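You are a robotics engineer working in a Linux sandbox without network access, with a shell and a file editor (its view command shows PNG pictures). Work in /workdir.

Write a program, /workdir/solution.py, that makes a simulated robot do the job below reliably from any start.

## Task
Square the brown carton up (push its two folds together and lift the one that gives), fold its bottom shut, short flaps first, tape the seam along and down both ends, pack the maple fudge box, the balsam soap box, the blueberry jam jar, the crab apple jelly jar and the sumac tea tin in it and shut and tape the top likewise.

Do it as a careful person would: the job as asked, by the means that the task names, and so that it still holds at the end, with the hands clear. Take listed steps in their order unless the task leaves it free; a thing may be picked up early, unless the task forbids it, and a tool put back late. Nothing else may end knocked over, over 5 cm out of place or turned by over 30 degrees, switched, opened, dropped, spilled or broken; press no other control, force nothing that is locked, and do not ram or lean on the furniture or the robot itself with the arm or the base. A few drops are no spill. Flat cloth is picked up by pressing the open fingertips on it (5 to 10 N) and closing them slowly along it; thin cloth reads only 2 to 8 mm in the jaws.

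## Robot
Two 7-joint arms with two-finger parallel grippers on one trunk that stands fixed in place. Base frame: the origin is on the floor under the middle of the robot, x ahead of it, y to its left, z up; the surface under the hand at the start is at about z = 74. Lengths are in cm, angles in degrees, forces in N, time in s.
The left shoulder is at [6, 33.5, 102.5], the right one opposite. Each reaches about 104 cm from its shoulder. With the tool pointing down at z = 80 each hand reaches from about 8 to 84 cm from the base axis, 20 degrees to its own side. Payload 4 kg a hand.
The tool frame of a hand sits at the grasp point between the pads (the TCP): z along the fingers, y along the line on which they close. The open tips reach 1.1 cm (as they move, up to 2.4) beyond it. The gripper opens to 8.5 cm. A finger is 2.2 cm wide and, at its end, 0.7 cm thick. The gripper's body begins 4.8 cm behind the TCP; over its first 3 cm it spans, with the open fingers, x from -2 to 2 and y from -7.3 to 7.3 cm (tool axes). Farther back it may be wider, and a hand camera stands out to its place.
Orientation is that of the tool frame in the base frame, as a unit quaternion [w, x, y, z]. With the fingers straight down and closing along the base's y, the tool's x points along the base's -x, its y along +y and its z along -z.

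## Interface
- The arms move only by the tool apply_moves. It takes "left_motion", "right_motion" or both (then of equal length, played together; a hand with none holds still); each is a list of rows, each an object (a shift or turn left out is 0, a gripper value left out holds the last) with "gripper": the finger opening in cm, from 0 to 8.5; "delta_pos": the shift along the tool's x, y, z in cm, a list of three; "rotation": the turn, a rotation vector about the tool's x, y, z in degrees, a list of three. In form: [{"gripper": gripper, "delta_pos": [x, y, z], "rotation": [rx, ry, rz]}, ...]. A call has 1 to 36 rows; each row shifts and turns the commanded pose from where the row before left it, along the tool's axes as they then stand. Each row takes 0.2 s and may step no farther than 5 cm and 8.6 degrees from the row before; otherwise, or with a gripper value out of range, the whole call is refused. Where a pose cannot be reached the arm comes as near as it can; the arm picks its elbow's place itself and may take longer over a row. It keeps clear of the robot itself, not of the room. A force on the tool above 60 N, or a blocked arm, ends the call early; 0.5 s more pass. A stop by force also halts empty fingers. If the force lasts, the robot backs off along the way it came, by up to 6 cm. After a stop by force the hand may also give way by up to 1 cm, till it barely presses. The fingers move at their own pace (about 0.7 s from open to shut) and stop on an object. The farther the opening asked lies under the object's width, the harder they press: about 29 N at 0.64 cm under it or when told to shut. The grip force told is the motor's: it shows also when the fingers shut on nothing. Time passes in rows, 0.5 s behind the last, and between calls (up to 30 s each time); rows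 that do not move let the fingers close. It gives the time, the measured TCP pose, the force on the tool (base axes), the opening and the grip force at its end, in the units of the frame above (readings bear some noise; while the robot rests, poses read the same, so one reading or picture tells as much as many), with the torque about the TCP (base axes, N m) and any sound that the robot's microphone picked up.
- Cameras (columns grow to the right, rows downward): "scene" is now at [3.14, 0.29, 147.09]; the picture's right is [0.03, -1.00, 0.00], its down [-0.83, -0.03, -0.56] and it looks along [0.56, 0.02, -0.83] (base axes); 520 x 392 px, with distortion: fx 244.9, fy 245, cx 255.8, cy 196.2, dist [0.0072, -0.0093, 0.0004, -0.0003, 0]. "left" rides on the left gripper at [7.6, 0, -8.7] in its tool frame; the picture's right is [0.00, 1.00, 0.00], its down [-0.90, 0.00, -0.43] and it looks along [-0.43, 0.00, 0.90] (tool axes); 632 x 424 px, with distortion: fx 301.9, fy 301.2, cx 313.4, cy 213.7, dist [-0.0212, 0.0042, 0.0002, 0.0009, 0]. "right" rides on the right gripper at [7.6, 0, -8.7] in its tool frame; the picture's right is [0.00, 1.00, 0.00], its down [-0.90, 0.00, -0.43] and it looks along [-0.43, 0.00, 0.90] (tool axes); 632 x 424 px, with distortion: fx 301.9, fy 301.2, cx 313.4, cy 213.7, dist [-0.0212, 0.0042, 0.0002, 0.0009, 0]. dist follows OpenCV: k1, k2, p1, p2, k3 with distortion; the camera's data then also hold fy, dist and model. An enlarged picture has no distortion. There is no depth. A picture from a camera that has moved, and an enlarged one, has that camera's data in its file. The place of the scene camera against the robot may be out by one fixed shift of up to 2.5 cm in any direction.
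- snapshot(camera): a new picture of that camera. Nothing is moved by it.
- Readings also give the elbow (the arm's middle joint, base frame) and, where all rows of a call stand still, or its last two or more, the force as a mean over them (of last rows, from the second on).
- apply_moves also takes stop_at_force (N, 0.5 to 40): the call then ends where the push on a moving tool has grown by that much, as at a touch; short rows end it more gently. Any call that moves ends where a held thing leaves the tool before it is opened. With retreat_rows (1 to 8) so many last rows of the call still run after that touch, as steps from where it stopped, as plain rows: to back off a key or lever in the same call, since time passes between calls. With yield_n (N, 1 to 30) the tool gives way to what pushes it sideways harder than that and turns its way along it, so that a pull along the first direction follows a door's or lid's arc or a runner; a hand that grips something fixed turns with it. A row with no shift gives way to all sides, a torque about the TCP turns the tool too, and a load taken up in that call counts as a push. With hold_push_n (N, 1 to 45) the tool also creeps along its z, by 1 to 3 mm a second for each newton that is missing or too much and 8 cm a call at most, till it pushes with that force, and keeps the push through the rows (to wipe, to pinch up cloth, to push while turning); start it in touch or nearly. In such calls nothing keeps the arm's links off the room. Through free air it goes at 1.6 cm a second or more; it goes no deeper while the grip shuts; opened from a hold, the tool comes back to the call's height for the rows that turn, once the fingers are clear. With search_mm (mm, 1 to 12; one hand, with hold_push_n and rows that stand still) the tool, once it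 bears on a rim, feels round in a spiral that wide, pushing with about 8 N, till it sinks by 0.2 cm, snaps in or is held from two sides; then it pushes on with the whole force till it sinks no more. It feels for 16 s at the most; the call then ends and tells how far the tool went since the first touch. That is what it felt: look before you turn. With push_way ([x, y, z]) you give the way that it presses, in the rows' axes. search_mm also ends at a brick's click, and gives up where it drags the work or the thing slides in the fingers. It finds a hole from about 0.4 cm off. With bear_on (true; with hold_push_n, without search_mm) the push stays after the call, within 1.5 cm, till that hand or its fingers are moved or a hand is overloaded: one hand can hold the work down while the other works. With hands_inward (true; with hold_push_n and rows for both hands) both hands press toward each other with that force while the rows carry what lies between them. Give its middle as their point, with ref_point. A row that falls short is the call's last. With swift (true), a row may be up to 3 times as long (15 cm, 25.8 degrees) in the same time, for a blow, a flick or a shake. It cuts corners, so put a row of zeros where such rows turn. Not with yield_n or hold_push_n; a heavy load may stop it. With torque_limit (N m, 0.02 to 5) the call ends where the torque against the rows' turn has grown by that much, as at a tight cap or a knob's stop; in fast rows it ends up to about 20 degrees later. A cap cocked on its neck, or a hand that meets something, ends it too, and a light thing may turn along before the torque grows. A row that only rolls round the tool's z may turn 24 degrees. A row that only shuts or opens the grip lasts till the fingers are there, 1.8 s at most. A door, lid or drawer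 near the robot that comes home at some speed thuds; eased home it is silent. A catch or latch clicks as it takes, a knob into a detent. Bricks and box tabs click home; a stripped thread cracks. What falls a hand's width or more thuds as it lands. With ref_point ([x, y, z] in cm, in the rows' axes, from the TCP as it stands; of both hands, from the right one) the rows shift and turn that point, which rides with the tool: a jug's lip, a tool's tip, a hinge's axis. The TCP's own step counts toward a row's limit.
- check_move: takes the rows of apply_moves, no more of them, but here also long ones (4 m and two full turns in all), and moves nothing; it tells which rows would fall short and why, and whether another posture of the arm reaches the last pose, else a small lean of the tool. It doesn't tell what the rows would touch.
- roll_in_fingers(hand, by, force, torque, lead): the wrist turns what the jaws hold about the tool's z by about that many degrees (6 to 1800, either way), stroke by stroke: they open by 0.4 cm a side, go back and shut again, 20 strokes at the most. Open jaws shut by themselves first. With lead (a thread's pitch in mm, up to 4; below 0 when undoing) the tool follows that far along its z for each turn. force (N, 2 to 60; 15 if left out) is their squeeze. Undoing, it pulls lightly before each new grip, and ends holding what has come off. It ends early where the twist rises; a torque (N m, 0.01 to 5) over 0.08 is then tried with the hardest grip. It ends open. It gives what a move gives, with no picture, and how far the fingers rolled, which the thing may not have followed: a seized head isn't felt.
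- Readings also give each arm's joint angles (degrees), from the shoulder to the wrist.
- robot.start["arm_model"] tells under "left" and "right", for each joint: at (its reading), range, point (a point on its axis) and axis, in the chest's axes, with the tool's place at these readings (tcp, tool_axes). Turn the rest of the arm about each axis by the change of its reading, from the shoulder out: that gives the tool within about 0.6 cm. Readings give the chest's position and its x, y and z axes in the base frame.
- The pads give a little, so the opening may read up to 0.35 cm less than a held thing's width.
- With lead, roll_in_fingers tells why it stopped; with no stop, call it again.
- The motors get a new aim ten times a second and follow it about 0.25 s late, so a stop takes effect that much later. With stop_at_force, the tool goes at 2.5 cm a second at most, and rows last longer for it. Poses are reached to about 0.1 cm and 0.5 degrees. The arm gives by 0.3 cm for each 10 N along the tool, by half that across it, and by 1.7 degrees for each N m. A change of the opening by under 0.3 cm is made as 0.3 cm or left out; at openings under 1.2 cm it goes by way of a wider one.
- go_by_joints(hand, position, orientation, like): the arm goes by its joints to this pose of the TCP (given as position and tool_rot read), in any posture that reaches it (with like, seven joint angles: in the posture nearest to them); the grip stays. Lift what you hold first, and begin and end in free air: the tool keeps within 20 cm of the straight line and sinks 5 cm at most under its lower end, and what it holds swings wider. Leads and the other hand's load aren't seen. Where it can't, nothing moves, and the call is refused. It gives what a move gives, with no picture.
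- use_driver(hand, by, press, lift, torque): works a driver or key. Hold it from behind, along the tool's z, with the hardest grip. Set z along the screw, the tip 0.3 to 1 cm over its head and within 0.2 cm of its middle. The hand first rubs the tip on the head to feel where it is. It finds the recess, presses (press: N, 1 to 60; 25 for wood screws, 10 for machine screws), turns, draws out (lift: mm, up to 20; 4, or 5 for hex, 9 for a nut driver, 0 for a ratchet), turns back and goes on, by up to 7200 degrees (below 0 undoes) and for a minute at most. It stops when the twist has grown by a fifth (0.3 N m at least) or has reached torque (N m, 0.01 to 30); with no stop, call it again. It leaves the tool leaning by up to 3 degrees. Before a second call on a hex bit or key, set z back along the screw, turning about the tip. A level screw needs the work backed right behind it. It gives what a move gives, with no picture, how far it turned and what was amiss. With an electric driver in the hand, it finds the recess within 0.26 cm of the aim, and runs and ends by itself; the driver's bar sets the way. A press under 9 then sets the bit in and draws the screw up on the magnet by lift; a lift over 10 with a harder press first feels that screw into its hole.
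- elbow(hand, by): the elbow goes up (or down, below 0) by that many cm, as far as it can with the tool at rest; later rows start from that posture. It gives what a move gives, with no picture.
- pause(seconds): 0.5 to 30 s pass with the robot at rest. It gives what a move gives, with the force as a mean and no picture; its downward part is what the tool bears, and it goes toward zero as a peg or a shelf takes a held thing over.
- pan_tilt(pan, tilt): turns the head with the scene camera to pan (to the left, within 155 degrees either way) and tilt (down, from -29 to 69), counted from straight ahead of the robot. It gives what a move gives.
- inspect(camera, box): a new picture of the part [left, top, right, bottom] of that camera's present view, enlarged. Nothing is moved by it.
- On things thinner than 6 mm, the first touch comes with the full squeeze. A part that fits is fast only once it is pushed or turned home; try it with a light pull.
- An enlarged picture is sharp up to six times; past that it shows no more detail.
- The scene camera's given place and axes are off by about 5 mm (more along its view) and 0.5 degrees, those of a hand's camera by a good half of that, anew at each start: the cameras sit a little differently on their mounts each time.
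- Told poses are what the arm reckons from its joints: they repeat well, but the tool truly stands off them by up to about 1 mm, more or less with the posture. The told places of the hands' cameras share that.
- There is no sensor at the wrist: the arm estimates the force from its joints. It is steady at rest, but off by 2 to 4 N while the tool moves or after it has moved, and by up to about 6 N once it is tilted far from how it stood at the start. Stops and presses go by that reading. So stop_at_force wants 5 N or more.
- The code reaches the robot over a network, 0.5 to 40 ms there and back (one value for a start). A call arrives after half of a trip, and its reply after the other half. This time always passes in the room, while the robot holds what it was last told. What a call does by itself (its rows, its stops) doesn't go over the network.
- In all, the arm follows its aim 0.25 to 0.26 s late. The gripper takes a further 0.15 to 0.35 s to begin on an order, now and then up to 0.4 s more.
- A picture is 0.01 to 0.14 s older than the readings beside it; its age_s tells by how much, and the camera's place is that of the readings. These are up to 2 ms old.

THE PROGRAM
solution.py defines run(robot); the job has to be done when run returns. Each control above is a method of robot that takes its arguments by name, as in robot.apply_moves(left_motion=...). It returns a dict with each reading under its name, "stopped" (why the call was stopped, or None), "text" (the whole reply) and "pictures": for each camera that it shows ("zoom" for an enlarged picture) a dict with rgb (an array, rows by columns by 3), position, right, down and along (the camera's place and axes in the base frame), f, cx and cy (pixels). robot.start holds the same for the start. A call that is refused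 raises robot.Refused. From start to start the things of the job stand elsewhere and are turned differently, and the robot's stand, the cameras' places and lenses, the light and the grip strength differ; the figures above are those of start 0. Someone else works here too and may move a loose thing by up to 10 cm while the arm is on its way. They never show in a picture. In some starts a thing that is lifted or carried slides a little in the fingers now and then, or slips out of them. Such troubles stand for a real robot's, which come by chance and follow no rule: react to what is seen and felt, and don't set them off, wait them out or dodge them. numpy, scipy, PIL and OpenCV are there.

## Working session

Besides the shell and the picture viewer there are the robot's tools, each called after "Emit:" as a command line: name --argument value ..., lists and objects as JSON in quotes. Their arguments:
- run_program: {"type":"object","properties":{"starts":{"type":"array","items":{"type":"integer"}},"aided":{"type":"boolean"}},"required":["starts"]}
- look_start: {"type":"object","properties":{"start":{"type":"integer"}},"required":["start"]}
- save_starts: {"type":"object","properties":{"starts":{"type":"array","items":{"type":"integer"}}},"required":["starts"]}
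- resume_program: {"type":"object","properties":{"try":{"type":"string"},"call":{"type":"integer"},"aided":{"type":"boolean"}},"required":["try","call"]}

Start 0 reads:
time_s: 0.0
left_position: [52.15, 15.09, 101.36]
left_tool_rot: [0.0, 0.002, 1.0, -0.001]
left_force: [0.0, 0.0, 0.0]
left_torque: [0.0, 0.0, 0.0]
left_finger_gap: 8.52
left_grip_force: 0.1
left_joint angles: [1.6, 30.7, -33.1, 76.4, 16.5, 77.6, 145.7]
left_elbow: [27.21, 33.1, 138.8]
right_position: [48.6, -24.28, 105.12]
right_tool_rot: [0.001, 0.001, 1.0, 0.0]
right_force: [0.0, 0.0, 0.0]
right_torque: [0.0, 0.0, 0.0]
right_finger_gap: 8.52
right_grip_force: 0.1
right_joint angles: [-27.9, 30.4, -65.1, 82.9, 27.5, 83.9, 143.0]
right_elbow: [23.88, -43.6, 139.09]
chest position: [-0.0, 0.0, 102.49]
chest axes: [[1.0, -0.0004, 0.0], [0.0004, 1.0, 0.0], [0.0, 0.0, 1.0]]
head pan, tilt: [1.9, 55.7]
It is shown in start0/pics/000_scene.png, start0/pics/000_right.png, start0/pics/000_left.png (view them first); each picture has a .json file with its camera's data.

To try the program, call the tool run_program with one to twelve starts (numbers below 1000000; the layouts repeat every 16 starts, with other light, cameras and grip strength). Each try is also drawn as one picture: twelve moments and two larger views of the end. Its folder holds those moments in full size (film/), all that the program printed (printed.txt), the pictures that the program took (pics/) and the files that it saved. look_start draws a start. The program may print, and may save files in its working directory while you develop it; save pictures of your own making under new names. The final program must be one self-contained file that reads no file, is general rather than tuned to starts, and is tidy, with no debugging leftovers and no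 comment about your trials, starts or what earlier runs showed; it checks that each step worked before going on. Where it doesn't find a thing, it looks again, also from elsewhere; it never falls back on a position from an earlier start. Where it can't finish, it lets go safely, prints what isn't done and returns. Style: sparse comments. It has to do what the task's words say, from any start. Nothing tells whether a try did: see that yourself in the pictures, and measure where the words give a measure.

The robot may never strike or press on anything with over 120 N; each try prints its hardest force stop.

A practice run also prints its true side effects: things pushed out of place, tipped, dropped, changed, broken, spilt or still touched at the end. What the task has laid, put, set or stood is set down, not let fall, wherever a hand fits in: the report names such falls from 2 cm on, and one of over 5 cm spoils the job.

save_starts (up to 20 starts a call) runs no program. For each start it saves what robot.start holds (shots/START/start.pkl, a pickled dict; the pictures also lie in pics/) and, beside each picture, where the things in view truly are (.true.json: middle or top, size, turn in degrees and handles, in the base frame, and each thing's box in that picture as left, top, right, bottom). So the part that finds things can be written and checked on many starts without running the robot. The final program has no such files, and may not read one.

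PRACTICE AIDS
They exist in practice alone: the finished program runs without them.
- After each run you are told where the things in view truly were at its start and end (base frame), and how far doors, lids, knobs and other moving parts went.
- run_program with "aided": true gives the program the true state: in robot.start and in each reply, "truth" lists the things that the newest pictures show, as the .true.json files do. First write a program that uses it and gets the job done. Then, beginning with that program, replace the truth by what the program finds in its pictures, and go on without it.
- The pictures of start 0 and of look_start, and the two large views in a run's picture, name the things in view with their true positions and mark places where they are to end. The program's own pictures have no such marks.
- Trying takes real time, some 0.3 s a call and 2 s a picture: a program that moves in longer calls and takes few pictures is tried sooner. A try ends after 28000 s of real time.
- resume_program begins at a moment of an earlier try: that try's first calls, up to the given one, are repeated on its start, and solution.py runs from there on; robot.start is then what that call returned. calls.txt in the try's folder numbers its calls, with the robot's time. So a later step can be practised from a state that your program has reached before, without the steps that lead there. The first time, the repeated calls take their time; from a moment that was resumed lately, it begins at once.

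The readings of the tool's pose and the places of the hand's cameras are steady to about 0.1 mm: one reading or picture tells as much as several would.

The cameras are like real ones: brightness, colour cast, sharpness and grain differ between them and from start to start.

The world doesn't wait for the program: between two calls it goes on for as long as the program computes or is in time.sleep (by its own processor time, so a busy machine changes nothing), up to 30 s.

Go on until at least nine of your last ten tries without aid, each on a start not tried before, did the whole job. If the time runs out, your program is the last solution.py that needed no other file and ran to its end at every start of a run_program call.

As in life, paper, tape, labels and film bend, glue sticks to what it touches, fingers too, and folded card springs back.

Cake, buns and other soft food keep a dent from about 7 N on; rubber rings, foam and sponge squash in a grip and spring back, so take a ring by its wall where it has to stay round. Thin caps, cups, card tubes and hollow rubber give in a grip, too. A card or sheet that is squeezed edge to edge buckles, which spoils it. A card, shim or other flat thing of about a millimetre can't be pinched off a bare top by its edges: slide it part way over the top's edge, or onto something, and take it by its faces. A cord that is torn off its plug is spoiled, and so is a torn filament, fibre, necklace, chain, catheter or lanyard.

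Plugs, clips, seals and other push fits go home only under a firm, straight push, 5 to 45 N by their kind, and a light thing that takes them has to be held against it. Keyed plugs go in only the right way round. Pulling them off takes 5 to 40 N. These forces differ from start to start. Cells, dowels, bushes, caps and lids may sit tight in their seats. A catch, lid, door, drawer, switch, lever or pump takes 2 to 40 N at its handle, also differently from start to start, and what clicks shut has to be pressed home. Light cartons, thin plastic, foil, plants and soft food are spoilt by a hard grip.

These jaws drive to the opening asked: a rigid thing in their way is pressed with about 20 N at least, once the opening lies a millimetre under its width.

```bash
cd /workdir; ls -laR . | head -50; cat start0/pics/*.json; nproc; free -g; python3 -V
```

```text
.:
total 16
drwxr-xr-x  4 agent agent 4096 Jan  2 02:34 .
drwxr-xr-x 22 root  root  4096 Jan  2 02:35 ..
drwxr-xr-x  2 agent agent 4096 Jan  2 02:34 pics
drwxr-xr-x  3 agent agent 4096 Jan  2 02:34 start0

./pics:
total 8
drwxr-xr-x 2 agent agent 4096 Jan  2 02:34 .
drwxr-xr-x 4 agent agent 4096 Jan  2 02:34 ..

./start0:
total 12
drwxr-xr-x 3 agent agent 4096 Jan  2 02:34 .
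drwxr-xr-x 4 agent agent 4096 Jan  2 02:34 ..
drwxr-xr-x 2 agent agent 4096 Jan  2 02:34 pics

./start0/pics:
total 1052
drwxr-xr-x 2 agent agent   4096 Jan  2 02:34 .
drwxr-xr-x 3 agent agent   4096 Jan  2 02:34 ..
-rw-r--r-- 1 agent agent    270 Jan  1  1970 000_left.json
-rw-r--r-- 1 agent agent 374669 Jan  1  1970 000_left.png
-rw-r--r-- 1 agent agent    272 Jan  1  1970 000_right.json
-rw-r--r-- 1 agent agent 351704 Jan  1  1970 000_right.png
-rw-r--r-- 1 agent agent    273 Jan  1  1970 000_scene.json
-rw-r--r-- 1 agent agent 324741 Jan  1  1970 000_scene.png
{"position": [44.51, 15.05, 110.02], "right": [0.0033, 1.0, 0.0002], "down": [0.903, -0.0031, 0.4296], "along": [0.4296, -0.0013, -0.903], "f": 301.9, "cx": 313.4, "cy": 213.7, "fy": 301.2, "dist": [-0.0212, 0.0042, 0.0002, 0.0009, 0], "model": "radial", "age_s": 0.117}{"position": [41.08, -24.32, 113.93], "right": [0.0007, 1.0, 0.0011], "down": [0.9021, -0.0011, 0.4315], "along": [0.4315, 0.0006, -0.9021], "f": 301.9, "cx": 313.4, "cy": 213.7, "fy": 301.2, "dist": [-0.0212, 0.0042, 0.0002, 0.0009, 0], "model": "radial", "age_s": 0.115}{"position": [3.14, 0.29, 147.09], "right": [0.0328, -0.9995, 0.0], "down": [-0.8258, -0.0271, -0.5633], "along": [0.5629, 0.0184, -0.8263], "f": 244.9, "cx": 255.8, "cy": 196.2, "fy": 245.0, "dist": [0.0072, -0.0093, 0.0004, -0.0003, 0], "model": "radial", "age_s": 0.106}2
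               total        used        free      shared  buff/cache   available
Mem:               3           0           3           0           0           3
Swap:              0           0           0
Python 3.13.15
```

View /workdir/start0/pics/000_scene.png

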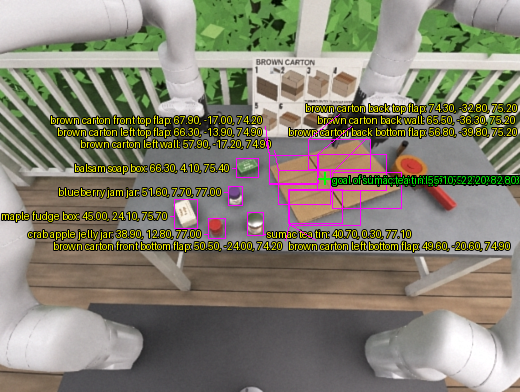

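View /workdir/start0/pics/000_left.png

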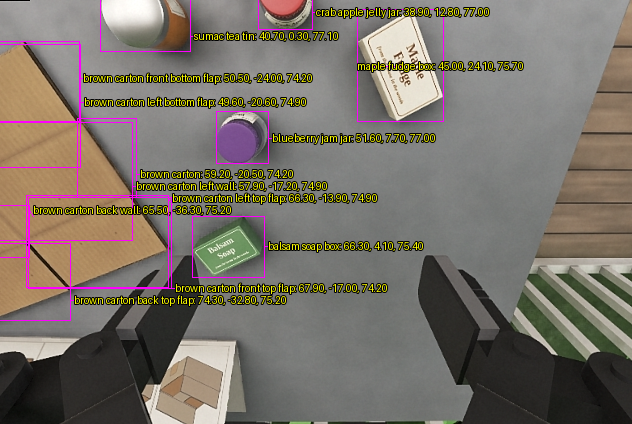

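View /workdir/start0/pics/000_right.png

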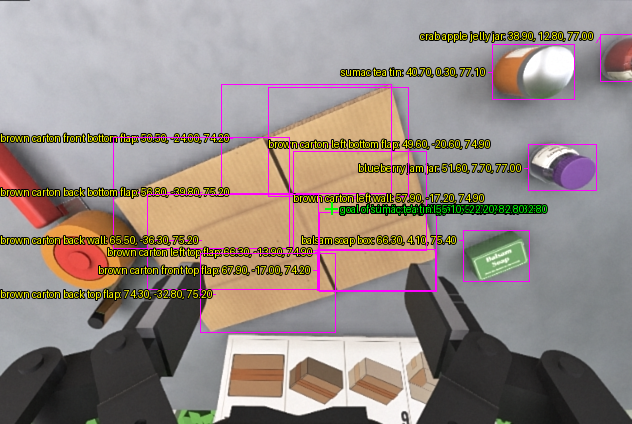

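Emit:
save_starts --starts '[0,1,2,3,4,5,6,7,8,9,10,11,12,13,14,15]'

```text
shots/0: start.pkl, pics/000_scene.true.json, pics/000_right.true.json, pics/000_left.true.json
shots/1: start.pkl, pics/000_scene.true.json, pics/000_right.true.json, pics/000_left.true.json
shots/2: start.pkl, pics/000_scene.true.json, pics/000_right.true.json, pics/000_left.true.json
shots/3: start.pkl, pics/000_scene.true.json, pics/000_right.true.json, pics/000_left.true.json
shots/4: start.pkl, pics/000_scene.true.json, pics/000_right.true.json, pics/000_left.true.json
shots/5: start.pkl, pics/000_scene.true.json, pics/000_right.true.json, pics/000_left.true.json
shots/6: start.pkl, pics/000_scene.true.json, pics/000_right.true.json, pics/000_left.true.json
shots/7: start.pkl, pics/000_scene.true.json, pics/000_right.true.json, pics/000_left.true.json
shots/8: start.pkl, pics/000_scene.true.json, pics/000_right.true.json, pics/000_left.true.json
shots/9: start.pkl, pics/000_scene.true.json, pics/000_right.true.json, pics/000_left.true.json
shots/10: start.pkl, pics/000_scene.true.json, pics/000_right.true.json, pics/000_left.true.json
shots/11: start.pkl, pics/000_scene.true.json, pics/000_right.true.json, pics/000_left.true.json
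shots/12: start.pkl, pics/000_scene.true.json, pics/000_right.true.json, pics/000_left.true.json
shots/13: start.pkl, pics/000_scene.true.json, pics/000_right.true.json, pics/000_left.true.json
shots/14: start.pkl, pics/000_scene.true.json, pics/000_right.true.json, pics/000_left.true.json
shots/15: start.pkl, pics/000_scene.true.json, pics/000_right.true.json, pics/000_left.true.json
```

Emit:
look_start --start 1

```text
time_s: 0.0
left_position: [54.27, -2.58, 108.03]
left_tool_rot: [0.0, 0.0, 1.0, 0.0]
left_force: [0.0, 0.0, 0.0]
left_torque: [0.0, 0.0, 0.0]
left_finger_gap: 8.53
left_grip_force: 0.1
left_joint angles: [32.0, 44.7, -14.7, 34.4, 10.5, 101.7, 139.6]
left_elbow: [31.3, 17.9, 132.49]
right_position: [54.05, -48.88, 100.03]
right_tool_rot: [0.0, 0.0, 1.0, -0.001]
right_force: [0.0, 0.0, 0.0]
right_torque: [0.0, 0.0, 0.0]
right_finger_gap: 8.53
right_grip_force: 0.0
right_joint angles: [9.8, 34.3, 49.8, 77.8, -25.9, 79.5, -140.4]
right_elbow: [29.9, -29.62, 137.01]
chest position: [0.01, -0.01, 102.5]
chest axes: [[1.0, -0.0004, 0.0], [0.0004, 1.0, 0.0], [0.0, 0.0, 1.0]]
head pan, tilt: [-25.2, 65.0]
pictures: runs/002_start1/pics/000_scene.png, runs/002_start1/pics/000_right.png, runs/002_start1/pics/000_left.png
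```

```bash
cd /workdir; cat shots/0/pics/000_scene.true.json; echo; python3 -c "
import pickle
d=pickle.load(open('shots/0/start.pkl','rb'))
for k,v in d.items():
    if k!='pictures': print(k,v)
for k,v in d['pictures'].items(): print(k,{a:(b if a!='rgb' else b.shape) for a,b in v.items()})
"; ls shots/0/pics; pip list 2>/dev/null
```

```text
{"time_s": 0.0, "things": [{"name": "brown carton", "centre": [59.2, -20.5, 74.2], "size": [24.0, 10.1, 0.4], "yaw": -68.0, "tilt": 0, "foot_top_z": [74.0, 74.3]}, {"name": "maple fudge box", "centre": [45.0, 24.1, 75.7], "size": [8.5, 5.0, 3.5], "yaw": 29.0, "tilt": 0, "foot_top_z": [74.0, 77.5], "box": [174, 199, 197, 228]}, {"name": "brown carton inside", "top": [55.1, -22.2, 82.8], "size": [22.8, 15.8], "yaw": -68.0}, {"name": "balsam soap box", "centre": [66.3, 4.1, 75.4], "size": [7.5, 4.8, 2.8], "yaw": 119.0, "tilt": 0, "foot_top_z": [74.0, 76.8], "box": [236, 158, 258, 177]}, {"name": "blueberry jam jar", "centre": [51.6, 7.7, 77.0], "size": [4.8, 4.8, 6.0], "yaw": -66.0, "tilt": 0, "foot_top_z": [74.0, 80.0], "box": [228, 186, 242, 205]}, {"name": "crab apple jelly jar", "centre": [38.9, 12.8, 77.0], "size": [4.8, 4.8, 6.0], "yaw": 104.0, "tilt": 0, "foot_top_z": [74.0, 80.0], "box": [208, 218, 225, 238]}, {"name": "sumac tea tin", "centre": [40.7, 0.3, 77.1], "size": [5.1, 5.1, 6.2], "yaw": -105.0, "tilt": 0, "foot_top_z": [74.0, 80.2], "box": [247, 212, 263, 235]}, {"name": "brown carton left bottom flap", "centre": [49.6, -20.6, 74.9], "handles": [[47.4, -24.4, 75.0]], "moves": "turns", "axis": [0.37, -0.93, 0.03], "pivot": [53.6, -19.0, 74.9], "now": 0.0, "shut_open": [90.0, 0.0], "box": [288, 189, 342, 223]}, {"name": "brown carton front bottom flap", "centre": [50.5, -24.0, 74.2], "handles": [[45.8, -21.7, 74.2]],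 "moves": "turns", "axis": [-0.37, 0.93, 0.0], "pivot": [54.5, -22.4, 74.2], "now": 0.0, "shut_open": [90.0, 0.0], "box": [289, 190, 360, 225]}, {"name": "brown carton left wall", "centre": [57.9, -17.2, 74.9], "moves": "turns", "axis": [-0.93, -0.37, 0.0], "pivot": [61.1, -25.1, 75.0], "now": 2.0, "shut_open": [90.0, 0.0], "box": [278, 170, 330, 204]}, {"name": "brown carton back bottom flap", "centre": [56.8, -39.8, 75.2], "handles": [[55.1, -44.7, 75.2]], "moves": "turns", "axis": [0.37, -0.93, 0.0], "pivot": [60.8, -38.2, 75.2], "now": 0.0, "shut_open": [90.0, 0.0], "box": [332, 172, 401, 208]}, {"name": "brown carton back wall", "centre": [65.5, -36.3, 75.2], "moves": "turns", "axis": [-0.93, -0.37, 0.0], "pivot": [70.0, -47.4, 75.0], "now": 178.0, "shut_open": [90.0, 0.0], "box": [317, 154, 386, 190]}, {"name": "brown carton left top flap", "centre": [66.3, -13.9, 74.9], "handles": [[69.5, -12.6, 74.9]], "moves": "turns", "axis": [-0.37, 0.93, -0.03], "pivot": [62.2, -15.5, 74.9], "now": 0.0, "shut_open": [90.0, 0.0], "box": [269, 155, 317, 184]}, {"name": "brown carton front top flap", "centre": [67.9, -17.0, 74.2], "handles": [[71.2, -15.7, 74.2]], "moves": "turns", "axis": [0.37, -0.93, 0.0], "pivot": [63.9, -18.6, 74.2], "now": 0.0, "shut_open": [90.0, 0.0], "box": [269, 155, 318, 183]}, {"name": "brown carton back top flap", "centre": [74.3, -32.8, 75.2], "handles": [[77.5, -31.5, 75.2]], "moves": "turns", "axis": [-0.37, 0.93, 0.0], "pivot": [70.2, -34.4, 75.2], "now": 0.0, "shut_open": [90.0, 0.0], "box": [308, 139, 370, 169]}]}
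stopped None
text time_s: 0.0
left_position: [52.15, 15.09, 101.36]
left_tool_rot: [0.0, 0.002, 1.0, -0.001]
left_force: [0.0, 0.0, 0.0]
left_torque: [0.0, 0.0, 0.0]
left_finger_gap: 8.52
left_grip_force: 0.1
left_joint angles: [1.6, 30.7, -33.1, 76.4, 16.5, 77.6, 145.7]
left_elbow: [27.21, 33.1, 138.8]
right_position: [48.6, -24.28, 105.12]
right_tool_rot: [0.001, 0.001, 1.0, 0.0]
right_force: [0.0, 0.0, 0.0]
right_torque: [0.0, 0.0, 0.0]
right_finger_gap: 8.52
right_grip_force: 0.1
right_joint angles: [-27.9, 30.4, -65.1, 82.9, 27.5, 83.9, 143.0]
right_elbow: [23.88, -43.6, 139.09]
chest position: [-0.0, 0.0, 102.49]
chest axes: [[1.0, -0.0004, 0.0], [0.0004, 1.0, 0.0], [0.0, 0.0, 1.0]]
head pan, tilt: [1.9, 55.7]
time_s 0.0
left_position [52.15, 15.09, 101.36]
left_tool_rot [0.0, 0.002, 1.0, -0.001]
left_force [0.0, 0.0, 0.0]
left_torque [0.0, 0.0, 0.0]
left_finger_gap 8.52
left_grip_force 0.1
left_joint angles [1.6, 30.7, -33.1, 76.4, 16.5, 77.6, 145.7]
left_elbow [27.21, 33.1, 138.8]
right_position [48.6, -24.28, 105.12]
right_tool_rot [0.001, 0.001, 1.0, 0.0]
right_force [0.0, 0.0, 0.0]
right_torque [0.0, 0.0, 0.0]
right_finger_gap 8.52
right_grip_force 0.1
right_joint angles [-27.9, 30.4, -65.1, 82.9, 27.5, 83.9, 143.0]
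right_elbow [23.88, -43.6, 139.09]
chest position [-0.0, 0.0, 102.49]
chest axes [[1.0, -0.0004, 0.0], [0.0004, 1.0, 0.0], [0.0, 0.0, 1.0]]
head pan, tilt [1.9, 55.7]
arm_model {'left': {'at': [1.57, 30.67, -33.08, 76.45, 16.49, 77.65, 145.73], 'range': [[-175.0, 175.0], [-126.0, 126.0], [-175.0, 175.0], [2.0, 145.0], [-175.0, 175.0], [-117.0, 117.0], [-175.0, 175.0]], 'point': [[6.0, 33.0, -12.84], [6.01, 33.54, 0.0], [16.76, 33.88, 18.1], [27.17, 33.06, 36.37], [43.64, 21.01, 32.09], [52.16, 15.14, 29.82], [52.14, 15.11, 13.07]], 'axis': [[0.0, 0.0, -1.0], [0.0274, 0.9996, 0.0], [0.5099, -0.014, 0.8601], [0.4923, 0.8247, -0.2784], [0.8053, -0.5529, -0.214], [0.5658, 0.8246, -0.0013], [-0.0008, -0.001, -1.0]], 'slides': [False, False, False, False, False, False, False], 'tcp': [52.13, 15.09, -1.13], 'tool_axes': [[-1.0, 0.0033, 0.0008], [0.0033, 1.0, -0.001], [-0.0008, -0.001, -1.0]]}, 'right': {'at': [-27.94, 30.39, -65.13, 82.91, 27.52, 83.94, 143.03], 'range': [[-175.0, 175.0], [-126.0, 126.0], [-175.0, 175.0], [2.0, 145.0], [-175.0, 175.0], [-117.0, 117.0], [-175.0, 175.0]], 'point': [[6.0, -33.0, -12.84], [5.75, -33.48, 0.0], [14.85, -39.03, 18.15], [23.94, -43.54, 36.59], [40.19, -30.62, 34.7], [48.61, -24.28, 33.59], [48.62, -24.26, 16.84]], 'axis': [[0.0, 0.0, 1.0], [0.4686, 0.8834, 0.0], [-0.4469, 0.237, -0.8626], [-0.4943, 0.7383, 0.4589], [-0.7951, -0.5974, 0.1047], [-0.6007, 0.7995, -0.0008], [-0.0012, 0.0, 1.0]], 'slides': [False, False, False, False, False, False, False], 'tcp': [48.63, -24.27, 2.64], 'tool_axes': [[-1.0, 0.0008, -0.0012], [0.0008, 1.0, 0.0], [0.0012, 0.0, -1.0]]}}
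scene {'position': array([  3.14,   0.29, 147.09]), 'right': array([ 0.0328, -0.9995,  0.    ]), 'down': array([-0.8258, -0.0271, -0.5633]), 'along': array([ 0.5629,  0.0184, -0.8263]), 'f': 244.9, 'cx': 255.8, 'cy': 196.2, 'fy': 245.0, 'dist': array([ 0.0072, -0.0093,  0.0004, -0.0003,  0.    ]), 'model': 'radial', 'age_s': 0.106, 'rgb': (392, 520, 3)}
right {'position': array([ 41.08, -24.32, 113.93]), 'right': array([7.0e-04, 1.0e+00, 1.1e-03]), 'down': array([ 0.9021, -0.0011,  0.4315]), 'along': array([ 4.315e-01,  6.000e-04, -9.021e-01]), 'f': 301.9, 'cx': 313.4, 'cy': 213.7, 'fy': 301.2, 'dist': array([-0.0212,  0.0042,  0.0002,  0.0009,  0.    ]), 'model': 'radial', 'age_s': 0.115, 'rgb': (424, 632, 3)}
left {'position': array([ 44.51,  15.05, 110.02]), 'right': array([3.3e-03, 1.0e+00, 2.0e-04]), 'down': array([ 0.903 , -0.0031,  0.4296]), 'along': array([ 0.4296, -0.0013, -0.903 ]), 'f': 301.9, 'cx': 313.4, 'cy': 213.7, 'fy': 301.2, 'dist': array([-0.0212,  0.0042,  0.0002,  0.0009,  0.    ]), 'model': 'radial', 'age_s': 0.117, 'rgb': (424, 632, 3)}
000_left.json
000_left.png
000_left.true.json
000_right.json
000_right.png
000_right.true.json
000_scene.json
000_scene.png
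000_scene.true.json
```

```bash
cd /workdir; mkdir -p v; python3 -c "
import pickle,numpy as np
from PIL import Image
ims=[pickle.load(open(f'shots/{i}/start.pkl','rb'))['pictures']['scene']['rgb'] for i in range(16)]
for k in range(2):
    a=np.vstack([np.hstack(ims[k*8+r*3:k*8+r*3+3] if r<2 else ims[k*8+6:k*8+8]+[ims[0]*0]) for r in range(3)])
    Image.fromarray(a).save(f'v/all{k}.png')
"
```

```text
(no output)
```

View /workdir/v/all0.png

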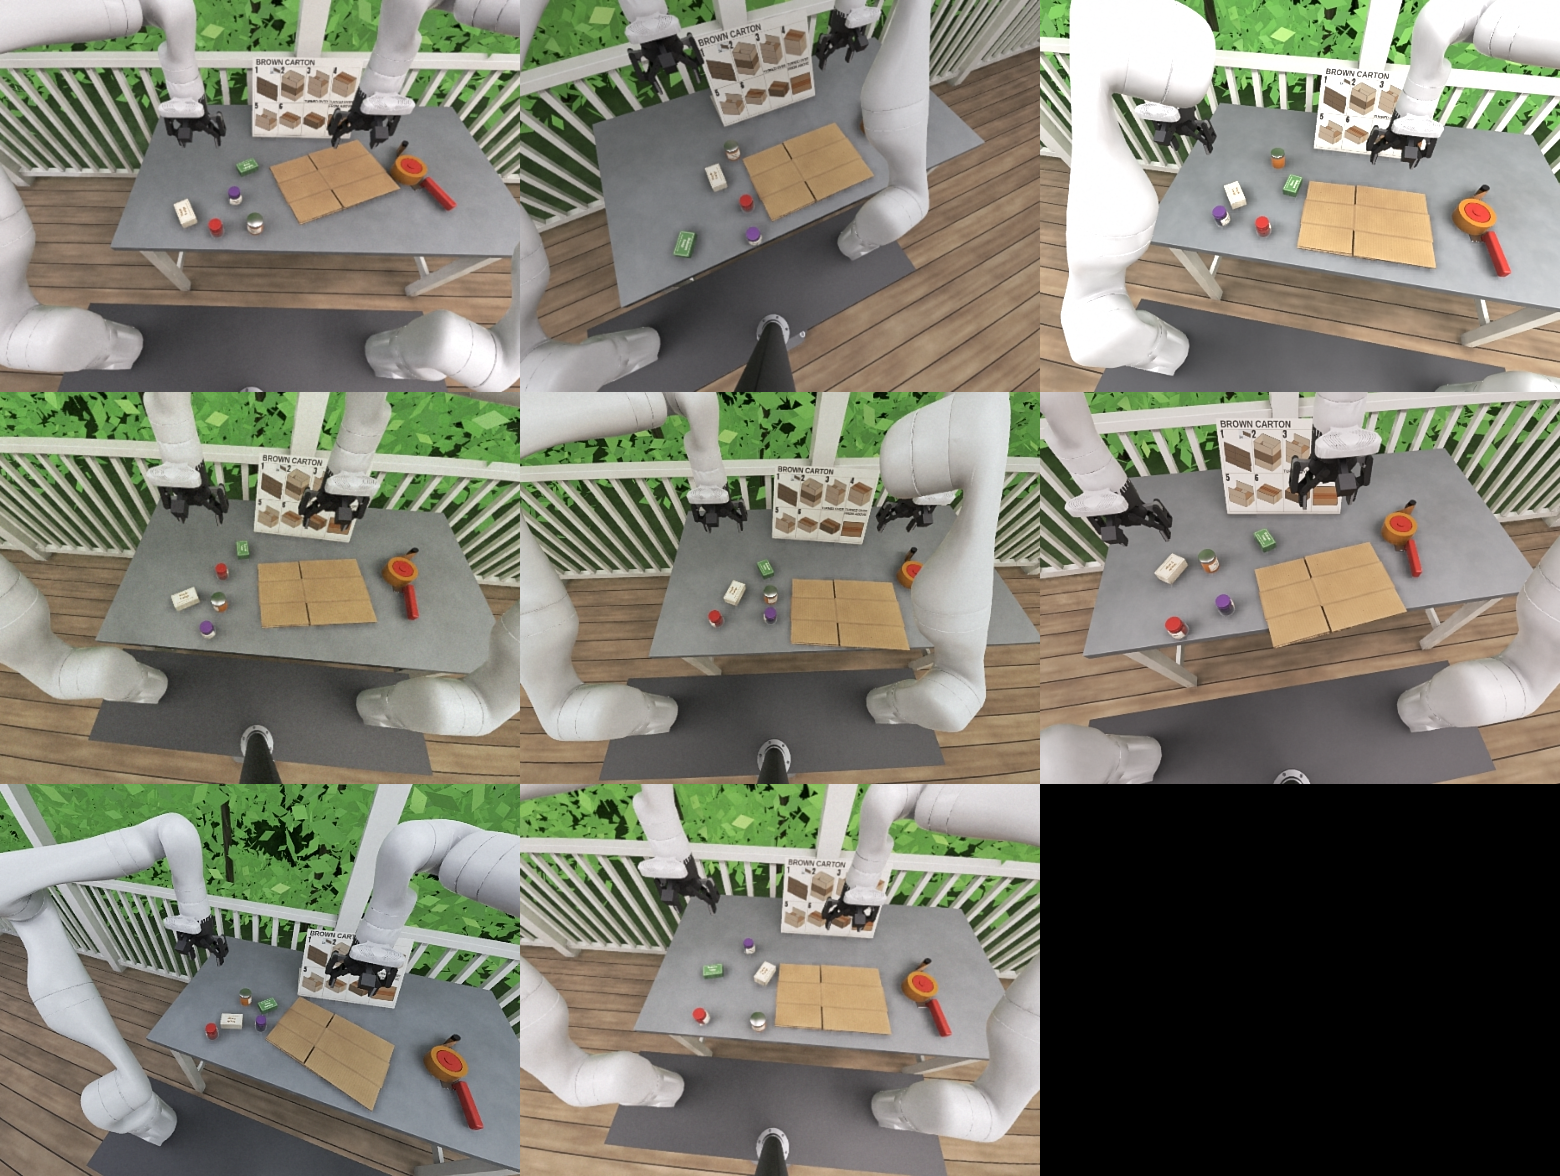

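View /workdir/v/all1.png

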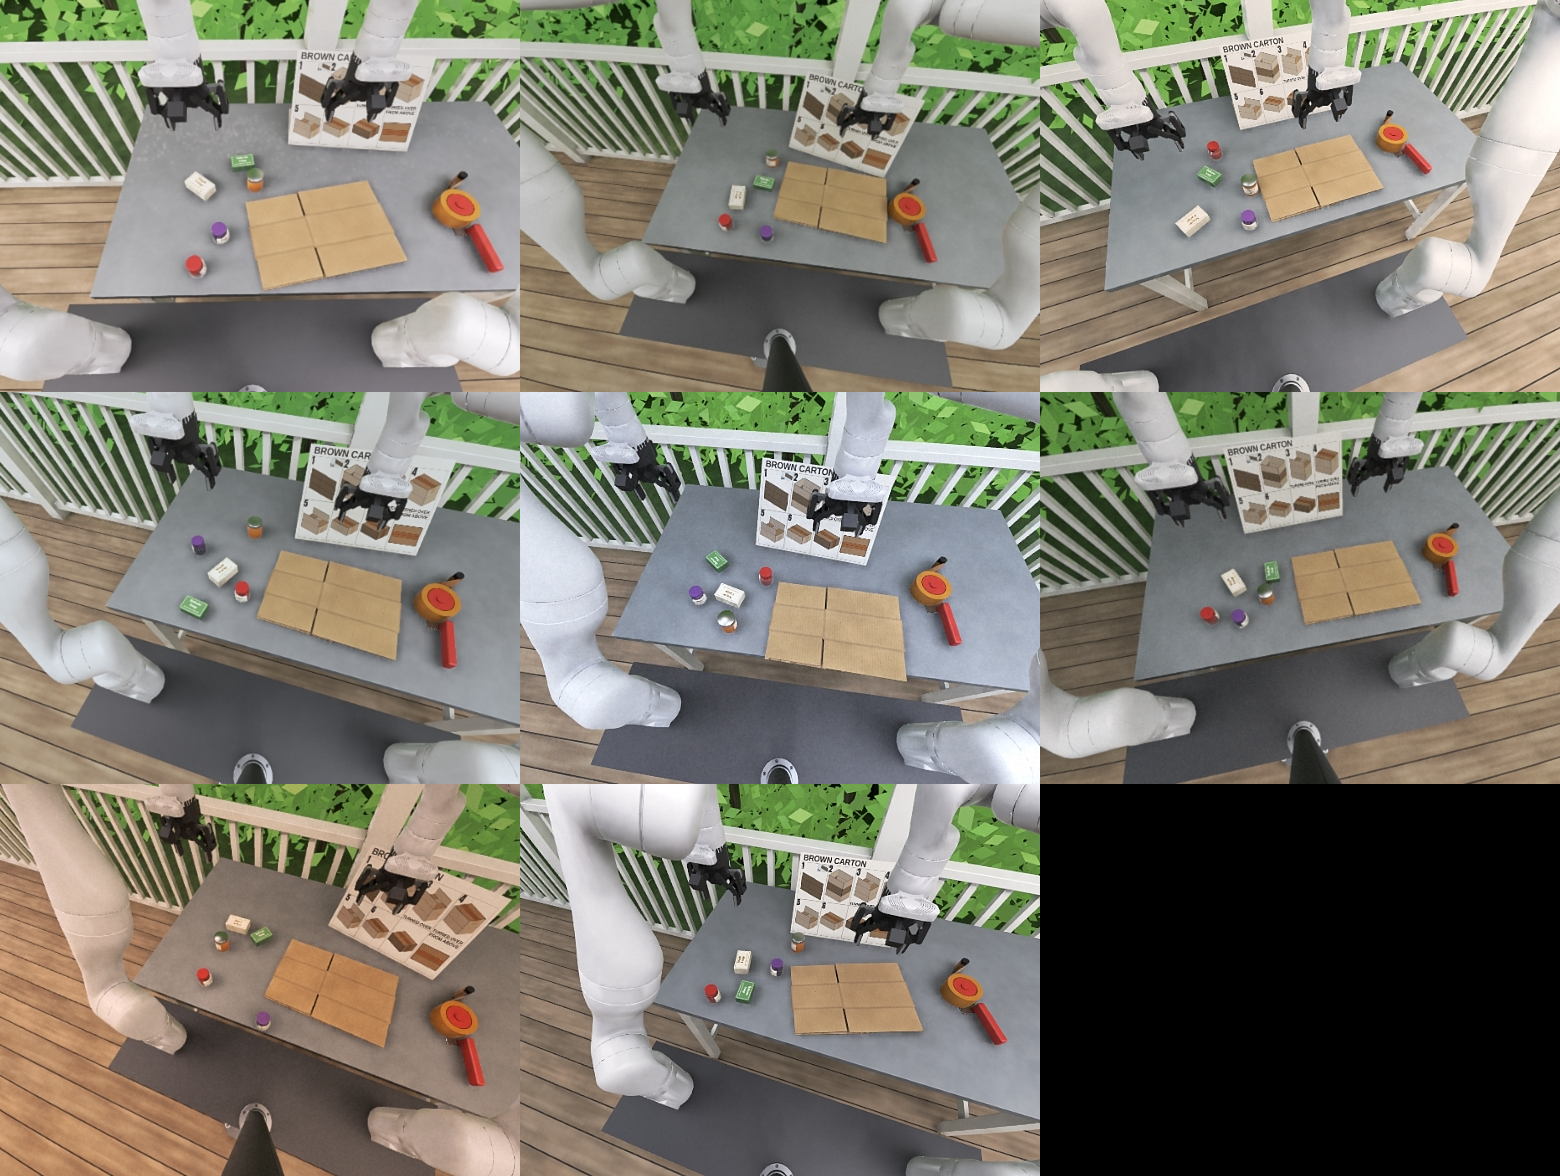

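```bash
cd /workdir; python3 -c "
import json,pickle
for i in range(16):
    T={}
    for c in ['scene','left','right']:
        for t in json.load(open(f'shots/{i}/pics/000_{c}.true.json'))['things']: T.setdefault(t['name'],t)
    d=pickle.load(open(f'shots/{i}/start.pkl','rb'))
    print(i, d['left_position'],d['right_position'], d['left_joint angles'], d['right_joint angles'],d['head pan, tilt'])
    for n,t in T.items():
        if 'flap' in n or 'wall' in n: continue
        print('   ',n,t.get('centre',t.get('top')),t['size'],t['yaw'])
    print('    ',[n[13:] for n in T if 'flap' in n or 'wall' in n])
"
```

```text
0 [52.15, 15.09, 101.36] [48.6, -24.28, 105.12] [1.6, 30.7, -33.1, 76.4, 16.5, 77.6, 145.7] [-27.9, 30.4, -65.1, 82.9, 27.5, 83.9, 143.0] [1.9, 55.7]
    brown carton [59.2, -20.5, 74.2] [24.0, 10.1, 0.4] -68.0
    maple fudge box [45.0, 24.1, 75.7] [8.5, 5.0, 3.5] 29.0
    brown carton inside [55.1, -22.2, 82.8] [22.8, 15.8] -68.0
    balsam soap box [66.3, 4.1, 75.4] [7.5, 4.8, 2.8] 119.0
    blueberry jam jar [51.6, 7.7, 77.0] [4.8, 4.8, 6.0] -66.0
    crab apple jelly jar [38.9, 12.8, 77.0] [4.8, 4.8, 6.0] 104.0
    sumac tea tin [40.7, 0.3, 77.1] [5.1, 5.1, 6.2] -105.0
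     ['left bottom flap', 'front bottom flap', 'left wall', 'back bottom flap', 'back wall', 'left top flap', 'front top flap', 'back top flap']
1 [54.27, -2.58, 108.03] [54.05, -48.88, 100.03] [32.0, 44.7, -14.7, 34.4, 10.5, 101.7, 139.6] [9.8, 34.3, 49.8, 77.8, -25.9, 79.5, -140.4] [-25.2, 65.0]
    brown carton [37.0, -24.5, 74.2] [24.0, 10.1, 0.4] -90.0
    maple fudge box [46.1, -1.5, 75.7] [8.5, 5.0, 3.5] -1.0
    brown carton inside [32.5, -24.5, 82.8] [22.8, 15.8] -90.0
    balsam soap box [27.5, 14.9, 75.4] [7.5, 4.8, 2.8] 148.0
    blueberry jam jar [20.6, -5.4, 77.0] [4.8, 4.8, 6.0] -84.0
    crab apple jelly jar [31.6, -7.5, 77.0] [4.8, 4.8, 6.0] 72.0
    sumac tea tin [53.8, -10.6, 77.1] [5.1, 5.1, 6.2] -91.0
    red tape gun [38.8, -67.8, 76.9] [30.7, 12.5, 5.8] 5.0
    carton leaflet [77.9, -33.0, 87.3] [42.0, 19.3, 26.5] -90.0
     ['back top flap', 'back wall', 'front top flap', 'back bottom flap', 'left top flap', 'left wall', 'front bottom flap']
2 [49.43, 37.31, 100.36] [52.36, -14.57, 101.19] [39.6, 33.1, 73.9, 92.2, -32.3, 79.4, -142.0] [-1.5, 32.9, -40.3, 75.8, 20.9, 78.7, 141.8] [9.7, 52.4]
    brown carton [52.0, -4.5, 74.2] [24.0, 10.1, 0.4] -90.0
    maple fudge box [53.7, 31.5, 75.7] [8.5, 5.0, 3.5] -145.0
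    brown carton inside [47.5, -4.5, 82.8] [22.8, 15.8] -90.0
    balsam soap box [61.5, 12.7, 75.4] [7.5, 4.8, 2.8] 171.0
    blueberry jam jar [43.8, 32.8, 77.0] [4.8, 4.8, 6.0] -3.0
    crab apple jelly jar [42.2, 18.6, 77.0] [4.8, 4.8, 6.0] 61.0
    sumac tea tin [72.5, 20.4, 77.1] [5.1, 5.1, 6.2] 93.0
    red tape gun [53.8, -47.8, 76.9] [30.7, 12.5, 5.8] 5.0
     ['back wall', 'back top flap', 'back bottom flap', 'left wall', 'front top flap', 'front bottom flap', 'left top flap', 'left bottom flap']
3 [42.18, 18.32, 108.01] [44.22, -12.71, 106.99] [-8.7, 14.6, -39.8, 86.9, 9.4, 81.9, 148.4] [1.4, 21.2, -39.0, 80.9, 13.3, 82.5, 139.8] [5.1, 60.9]
    brown carton [42.2, -8.8, 74.2] [24.0, 10.1, 0.4] -82.0
    maple fudge box [35.2, 29.4, 75.7] [8.5, 5.0, 3.5] -59.0
    brown carton inside [37.8, -9.4, 82.8] [22.8, 15.8] -82.0
    balsam soap box [60.0, 11.5, 75.4] [7.5, 4.8, 2.8] -168.0
    blueberry jam jar [24.1, 19.0, 77.0] [4.8, 4.8, 6.0] -79.0
    crab apple jelly jar [47.2, 17.9, 77.0] [4.8, 4.8, 6.0] 51.0
    sumac tea tin [34.3, 16.7, 77.1] [5.1, 5.1, 6.2] -160.0
    carton leaflet [80.1, -13.8, 87.3] [42.0, 19.3, 26.5] -94.0
     ['left wall', 'left top flap', 'front top flap', 'back wall', 'left bottom flap', 'front bottom flap', 'back top flap', 'back bottom flap']
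4 [52.86, 12.92, 102.75] [52.79, -39.74, 101.1] [0.1, 34.4, -42.8, 71.1, 22.8, 82.6, 139.5] [32.2, 37.4, 72.5, 84.0, -35.6, 84.3, -139.8] [-1.9, 58.6]
    brown carton [38.1, -19.8, 74.2] [24.0, 10.1, 0.4] -96.0
    maple fudge box [46.0, 13.7, 75.7] [8.5, 5.0, 3.5] -22.0
    brown carton inside [33.7, -19.3, 82.8] [22.8, 15.8] -96.0
    balsam soap box [57.5, 1.7, 75.4] [7.5, 4.8, 2.8] -158.0
    blueberry jam jar [35.3, 0.0, 77.0] [4.8, 4.8, 6.0] 162.0
    crab apple jelly jar [34.8, 19.5, 77.0] [4.8, 4.8, 6.0] -158.0
    sumac tea tin [43.9, -0.2, 77.1] [5.1, 5.1, 6.2] -43.0
    red tape gun [47.8, -60.0, 76.9] [30.7, 12.5, 5.8] 13.0
    carton leaflet [83.3, -23.7, 87.3] [42.0, 19.3, 26.5] -98.0
     ['back top flap', 'back wall', 'front top flap', 'left top flap', 'back bottom flap', 'left wall', 'front bottom flap']
5 [48.29, 24.95, 100.15] [43.5, -14.77, 109.77] [-19.5, 24.9, -44.2, 90.8, 18.0, 71.6, 152.2] [0.1, 17.7, -36.4, 79.4, 10.4, 86.2, 144.2] [-9.0, 59.5]
    brown carton [41.7, -10.0, 74.2] [24.0, 10.1, 0.4] -83.0
    maple fudge box [57.3, 29.1, 75.7] [8.5, 5.0, 3.5] 145.0
    brown carton inside [37.3, -10.5, 82.8] [22.8, 15.8] -83.0
    balsam soap box [64.9, -1.4, 75.4] [7.5, 4.8, 2.8] -159.0
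    blueberry jam jar [41.0, 12.5, 77.0] [4.8, 4.8, 6.0] 54.0
    crab apple jelly jar [36.1, 25.8, 77.0] [4.8, 4.8, 6.0] -113.0
    sumac tea tin [57.5, 17.0, 77.1] [5.1, 5.1, 6.2] -21.0
     ['left wall', 'back wall', 'left top flap', 'front top flap', 'left bottom flap', 'front bottom flap', 'back top flap', 'back bottom flap']
6 [43.98, 32.0, 108.54] [45.05, -9.26, 109.7] [125.8, -42.0, 75.9, 90.5, 41.2, 99.0, 133.4] [16.4, 21.5, -23.0, 72.2, 8.2, 87.7, 141.7] [19.5, 45.1]
    brown carton [52.0, -3.5, 74.2] [24.0, 10.1, 0.4] -109.0
    maple fudge box [45.2, 27.0, 75.7] [8.5, 5.0, 3.5] 107.0
    brown carton inside [47.8, -2.1, 82.8] [22.8, 15.8] -109.0
    balsam soap box [57.8, 15.6, 75.4] [7.5, 4.8, 2.8] 133.0
    blueberry jam jar [47.3, 15.2, 77.0] [4.8, 4.8, 6.0] 153.0
    crab apple jelly jar [37.6, 32.0, 77.0] [4.8, 4.8, 6.0] -179.0
    sumac tea tin [58.0, 25.9, 77.1] [5.1, 5.1, 6.2] 27.0
     ['back bottom flap', 'back wall', 'front bottom flap', 'left bottom flap', 'left wall', 'back top flap', 'front top flap', 'left top flap']
7 [48.0, 25.44, 107.6] [51.73, -16.72, 101.07] [-11.9, 18.6, -31.0, 81.4, 9.4, 82.6, 161.1] [-5.2, 31.6, -42.0, 78.7, 21.1, 77.5, 143.1] [4.6, 59.0]
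    brown carton [42.0, -9.5, 74.2] [24.0, 10.1, 0.4] -90.0
    maple fudge box [49.1, 7.8, 75.7] [8.5, 5.0, 3.5] -24.0
    brown carton inside [37.5, -9.5, 82.8] [22.8, 15.8] -90.0
    balsam soap box [48.7, 28.8, 75.4] [7.5, 4.8, 2.8] -76.0
    blueberry jam jar [61.5, 16.0, 77.0] [4.8, 4.8, 6.0] -51.0
    crab apple jelly jar [28.8, 28.1, 77.0] [4.8, 4.8, 6.0] 13.0
    sumac tea tin [28.4, 7.9, 77.1] [5.1, 5.1, 6.2] -94.0
    carton leaflet [82.9, -18.0, 87.3] [42.0, 19.3, 26.5] -90.0
     ['back top flap', 'front top flap', 'left top flap', 'back wall', 'left wall', 'back bottom flap', 'front bottom flap', 'left bottom flap']
8 [44.6, 11.18, 107.75] [49.24, -22.88, 105.06] [12.8, 20.1, -24.5, 77.9, 8.3, 83.8, 143.1] [-25.7, 32.7, -66.8, 81.2, 29.9, 85.3, 140.0] [-1.3, 57.7]
    brown carton [34.2, -12.2, 74.2] [24.0, 10.1, 0.4] -80.0
    maple fudge box [51.1, 15.9, 75.7] [8.5, 5.0, 3.5] -129.0
    brown carton inside [29.8, -13.0, 82.8] [22.8, 15.8] -80.0
    balsam soap box [60.6, 2.6, 75.4] [7.5, 4.8, 2.8] -82.0
    blueberry jam jar [34.1, 8.7, 77.0] [4.8, 4.8, 6.0] -43.0
    crab apple jelly jar [24.6, 14.5, 77.0] [4.8, 4.8, 6.0] 13.0
    sumac tea tin [52.1, -1.5, 77.1] [5.1, 5.1, 6.2] 65.0
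    carton leaflet [77.3, -35.6, 87.3] [42.0, 19.3, 26.5] -96.0
     ['back top flap', 'back wall', 'front top flap', 'left top flap', 'left wall', 'back bottom flap', 'front bottom flap', 'left bottom flap']
9 [46.83, 27.63, 104.94] [51.8, -16.33, 100.56] [-35.1, 26.6, -64.9, 87.5, 24.2, 81.3, 148.8] [-4.6, 31.9, -41.3, 79.0, 20.9, 76.8, 142.9] [7.2, 60.3]
    brown carton [45.2, -6.0, 74.2] [24.0, 10.1, 0.4] -97.0
    maple fudge box [39.0, 21.6, 75.7] [8.5, 5.0, 3.5] -175.0
    brown carton inside [40.7, -5.4, 82.8] [22.8, 15.8] -97.0
    balsam soap box [46.8, 12.6, 75.4] [7.5, 4.8, 2.8] -97.0
    blueberry jam jar [25.6, 8.4, 77.0] [4.8, 4.8, 6.0] 78.0
    crab apple jelly jar [28.0, 23.1, 77.0] [4.8, 4.8, 6.0] -141.0
    sumac tea tin [58.6, 10.9, 77.1] [5.1, 5.1, 6.2] -121.0
    carton leaflet [71.6, -18.0, 87.3] [42.0, 19.3, 26.5] -106.0
     ['back top flap', 'back wall', 'front top flap', 'left top flap', 'left wall', 'back bottom flap', 'front bottom flap', 'left bottom flap']
10 [52.41, 14.43, 100.99] [47.92, -25.68, 103.21] [-2.2, 33.7, -42.4, 75.8, 22.5, 78.8, 140.5] [-32.9, 32.8, -71.0, 87.3, 31.2, 82.1, 140.5] [-18.6, 57.9]
    brown carton [52.0, -19.5, 74.2] [24.0, 10.1, 0.4] -90.0
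    maple fudge box [45.8, 15.6, 75.7] [8.5, 5.0, 3.5] 119.0
    brown carton inside [47.5, -19.5, 82.8] [22.8, 15.8] -90.0
    balsam soap box [62.2, 8.2, 75.4] [7.5, 4.8, 2.8] -139.0
    blueberry jam jar [40.0, -1.2, 77.0] [4.8, 4.8, 6.0] -109.0
    crab apple jelly jar [72.4, 4.5, 77.0] [4.8, 4.8, 6.0] 136.0
    sumac tea tin [52.9, -4.4, 77.1] [5.1, 5.1, 6.2] -91.0
     ['front bottom flap', 'left wall', 'back wall', 'left bottom flap', 'back bottom flap', 'front top flap', 'left top flap', 'back top flap']
11 [45.62, 29.43, 108.65] [53.36, -10.45, 99.89] [-36.1, 20.3, -58.5, 84.3, 17.2, 85.1, 157.8] [9.3, 34.5, -29.3, 71.8, 16.5, 77.6, 142.3] [16.1, 59.9]
    brown carton [45.2, -2.0, 74.2] [24.0, 10.1, 0.4] -93.0
    maple fudge box [44.0, 25.1, 75.7] [8.5, 5.0, 3.5] -27.0
    brown carton inside [40.8, -1.8, 82.8] [22.8, 15.8] -93.0
    balsam soap box [29.6, 29.2, 75.4] [7.5, 4.8, 2.8] -100.0
    blueberry jam jar [51.3, 36.3, 77.0] [4.8, 4.8, 6.0] 178.0
    crab apple jelly jar [38.2, 16.5, 77.0] [4.8, 4.8, 6.0] -103.0
    sumac tea tin [64.6, 20.3, 77.1] [5.1, 5.1, 6.2] 143.0
    carton leaflet [77.6, -14.3, 87.3] [42.0, 19.3, 26.5] -85.0
     ['back top flap', 'front top flap', 'left top flap', 'back wall', 'left wall', 'back bottom flap', 'front bottom flap', 'left bottom flap']
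12 [53.53, 40.13, 103.87] [45.48, -6.76, 105.9] [20.9, 28.7, 49.1, 78.3, -21.5, 82.5, -152.5] [22.9, 23.8, -16.8, 74.9, 6.8, 82.2, 140.9] [7.7, 59.8]
    brown carton [35.4, -4.3, 74.2] [24.0, 10.1, 0.4] -92.0
    maple fudge box [41.0, 22.5, 75.7] [8.5, 5.0, 3.5] 74.0
    brown carton inside [30.9, -4.1, 82.8] [22.8, 15.8] -92.0
    balsam soap box [54.6, 30.5, 75.4] [7.5, 4.8, 2.8] 51.0
    blueberry jam jar [39.1, 32.7, 77.0] [4.8, 4.8, 6.0] -48.0
    crab apple jelly jar [49.3, 11.5, 77.0] [4.8, 4.8, 6.0] 147.0
    sumac tea tin [31.1, 20.7, 77.1] [5.1, 5.1, 6.2] 37.0
    carton leaflet [72.2, -3.9, 87.3] [42.0, 19.3, 26.5] -96.0
     ['left top flap', 'front top flap', 'left wall', 'back top flap', 'back wall', 'left bottom flap', 'front bottom flap', 'back bottom flap']
13 [43.57, 14.66, 108.15] [50.9, -29.65, 103.32] [-4.3, 19.5, -43.2, 81.8, 13.3, 83.8, 141.3] [-32.8, 32.5, -62.5, 82.7, 28.8, 82.0, 150.1] [-10.6, 62.3]
    brown carton [39.1, -18.4, 74.2] [24.0, 10.1, 0.4] -90.0
    maple fudge box [44.9, 15.1, 75.7] [8.5, 5.0, 3.5] 25.0
    brown carton inside [34.6, -18.4, 82.8] [22.8, 15.8] -90.0
    balsam soap box [46.8, 1.2, 75.4] [7.5, 4.8, 2.8] 0.0
    blueberry jam jar [30.6, 13.8, 77.0] [4.8, 4.8, 6.0] -13.0
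    crab apple jelly jar [33.2, 23.3, 77.0] [4.8, 4.8, 6.0] 47.0
    sumac tea tin [37.5, 4.4, 77.1] [5.1, 5.1, 6.2] 153.0
    carton leaflet [78.6, -10.7, 87.3] [42.0, 19.3, 26.5] -87.0
     ['back top flap', 'back wall', 'front top flap', 'left top flap', 'left wall', 'back bottom flap', 'front bottom flap', 'left bottom flap']
14 [51.78, 41.23, 104.59] [53.09, -11.54, 102.73] [11.2, 23.3, 33.0, 80.0, -12.7, 80.3, -158.2] [7.9, 32.7, -30.1, 69.6, 15.9, 81.6, 143.7] [21.1, 63.3]
    brown carton [42.3, -2.1, 74.2] [24.0, 10.1, 0.4] -94.0
    maple fudge box [54.7, 30.8, 75.7] [8.5, 5.0, 3.5] 92.0
    brown carton inside [37.8, -1.8, 82.8] [22.8, 15.8] -94.0
    balsam soap box [52.6, 20.2, 75.4] [7.5, 4.8, 2.8] -37.0
    blueberry jam jar [20.7, 7.7, 77.0] [4.8, 4.8, 6.0] -47.0
    crab apple jelly jar [27.8, 32.1, 77.0] [4.8, 4.8, 6.0] -4.0
    sumac tea tin [43.9, 32.8, 77.1] [5.1, 5.1, 6.2] -143.0
    carton leaflet [72.2, -25.8, 87.3] [42.0, 19.3, 26.5] -105.0
     ['back top flap', 'front top flap', 'left top flap', 'back wall', 'left wall', 'back bottom flap', 'front bottom flap', 'left bottom flap']
15 [50.03, 33.39, 105.53] [45.16, -8.47, 105.98] [40.9, 26.8, 65.5, 84.3, -24.3, 84.4, -155.4] [17.1, 22.9, -22.8, 77.0, 8.8, 81.8, 140.4] [17.4, 55.7]
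    brown carton [47.8, -1.2, 74.2] [24.0, 10.1, 0.4] -71.0
    maple fudge box [52.3, 31.6, 75.7] [8.5, 5.0, 3.5] 12.0
    brown carton inside [43.6, -2.6, 82.8] [22.8, 15.8] -71.0
    balsam soap box [40.6, 25.9, 75.4] [7.5, 4.8, 2.8] -176.0
    blueberry jam jar [52.8, 18.3, 77.0] [4.8, 4.8, 6.0] -142.0
    crab apple jelly jar [35.6, 35.7, 77.0] [4.8, 4.8, 6.0] 20.0
    sumac tea tin [67.1, 14.2, 77.1] [5.1, 5.1, 6.2] -160.0
     ['front bottom flap', 'left bottom flap', 'left wall', 'back bottom flap', 'back wall', 'front top flap', 'left top flap', 'back top flap']
```

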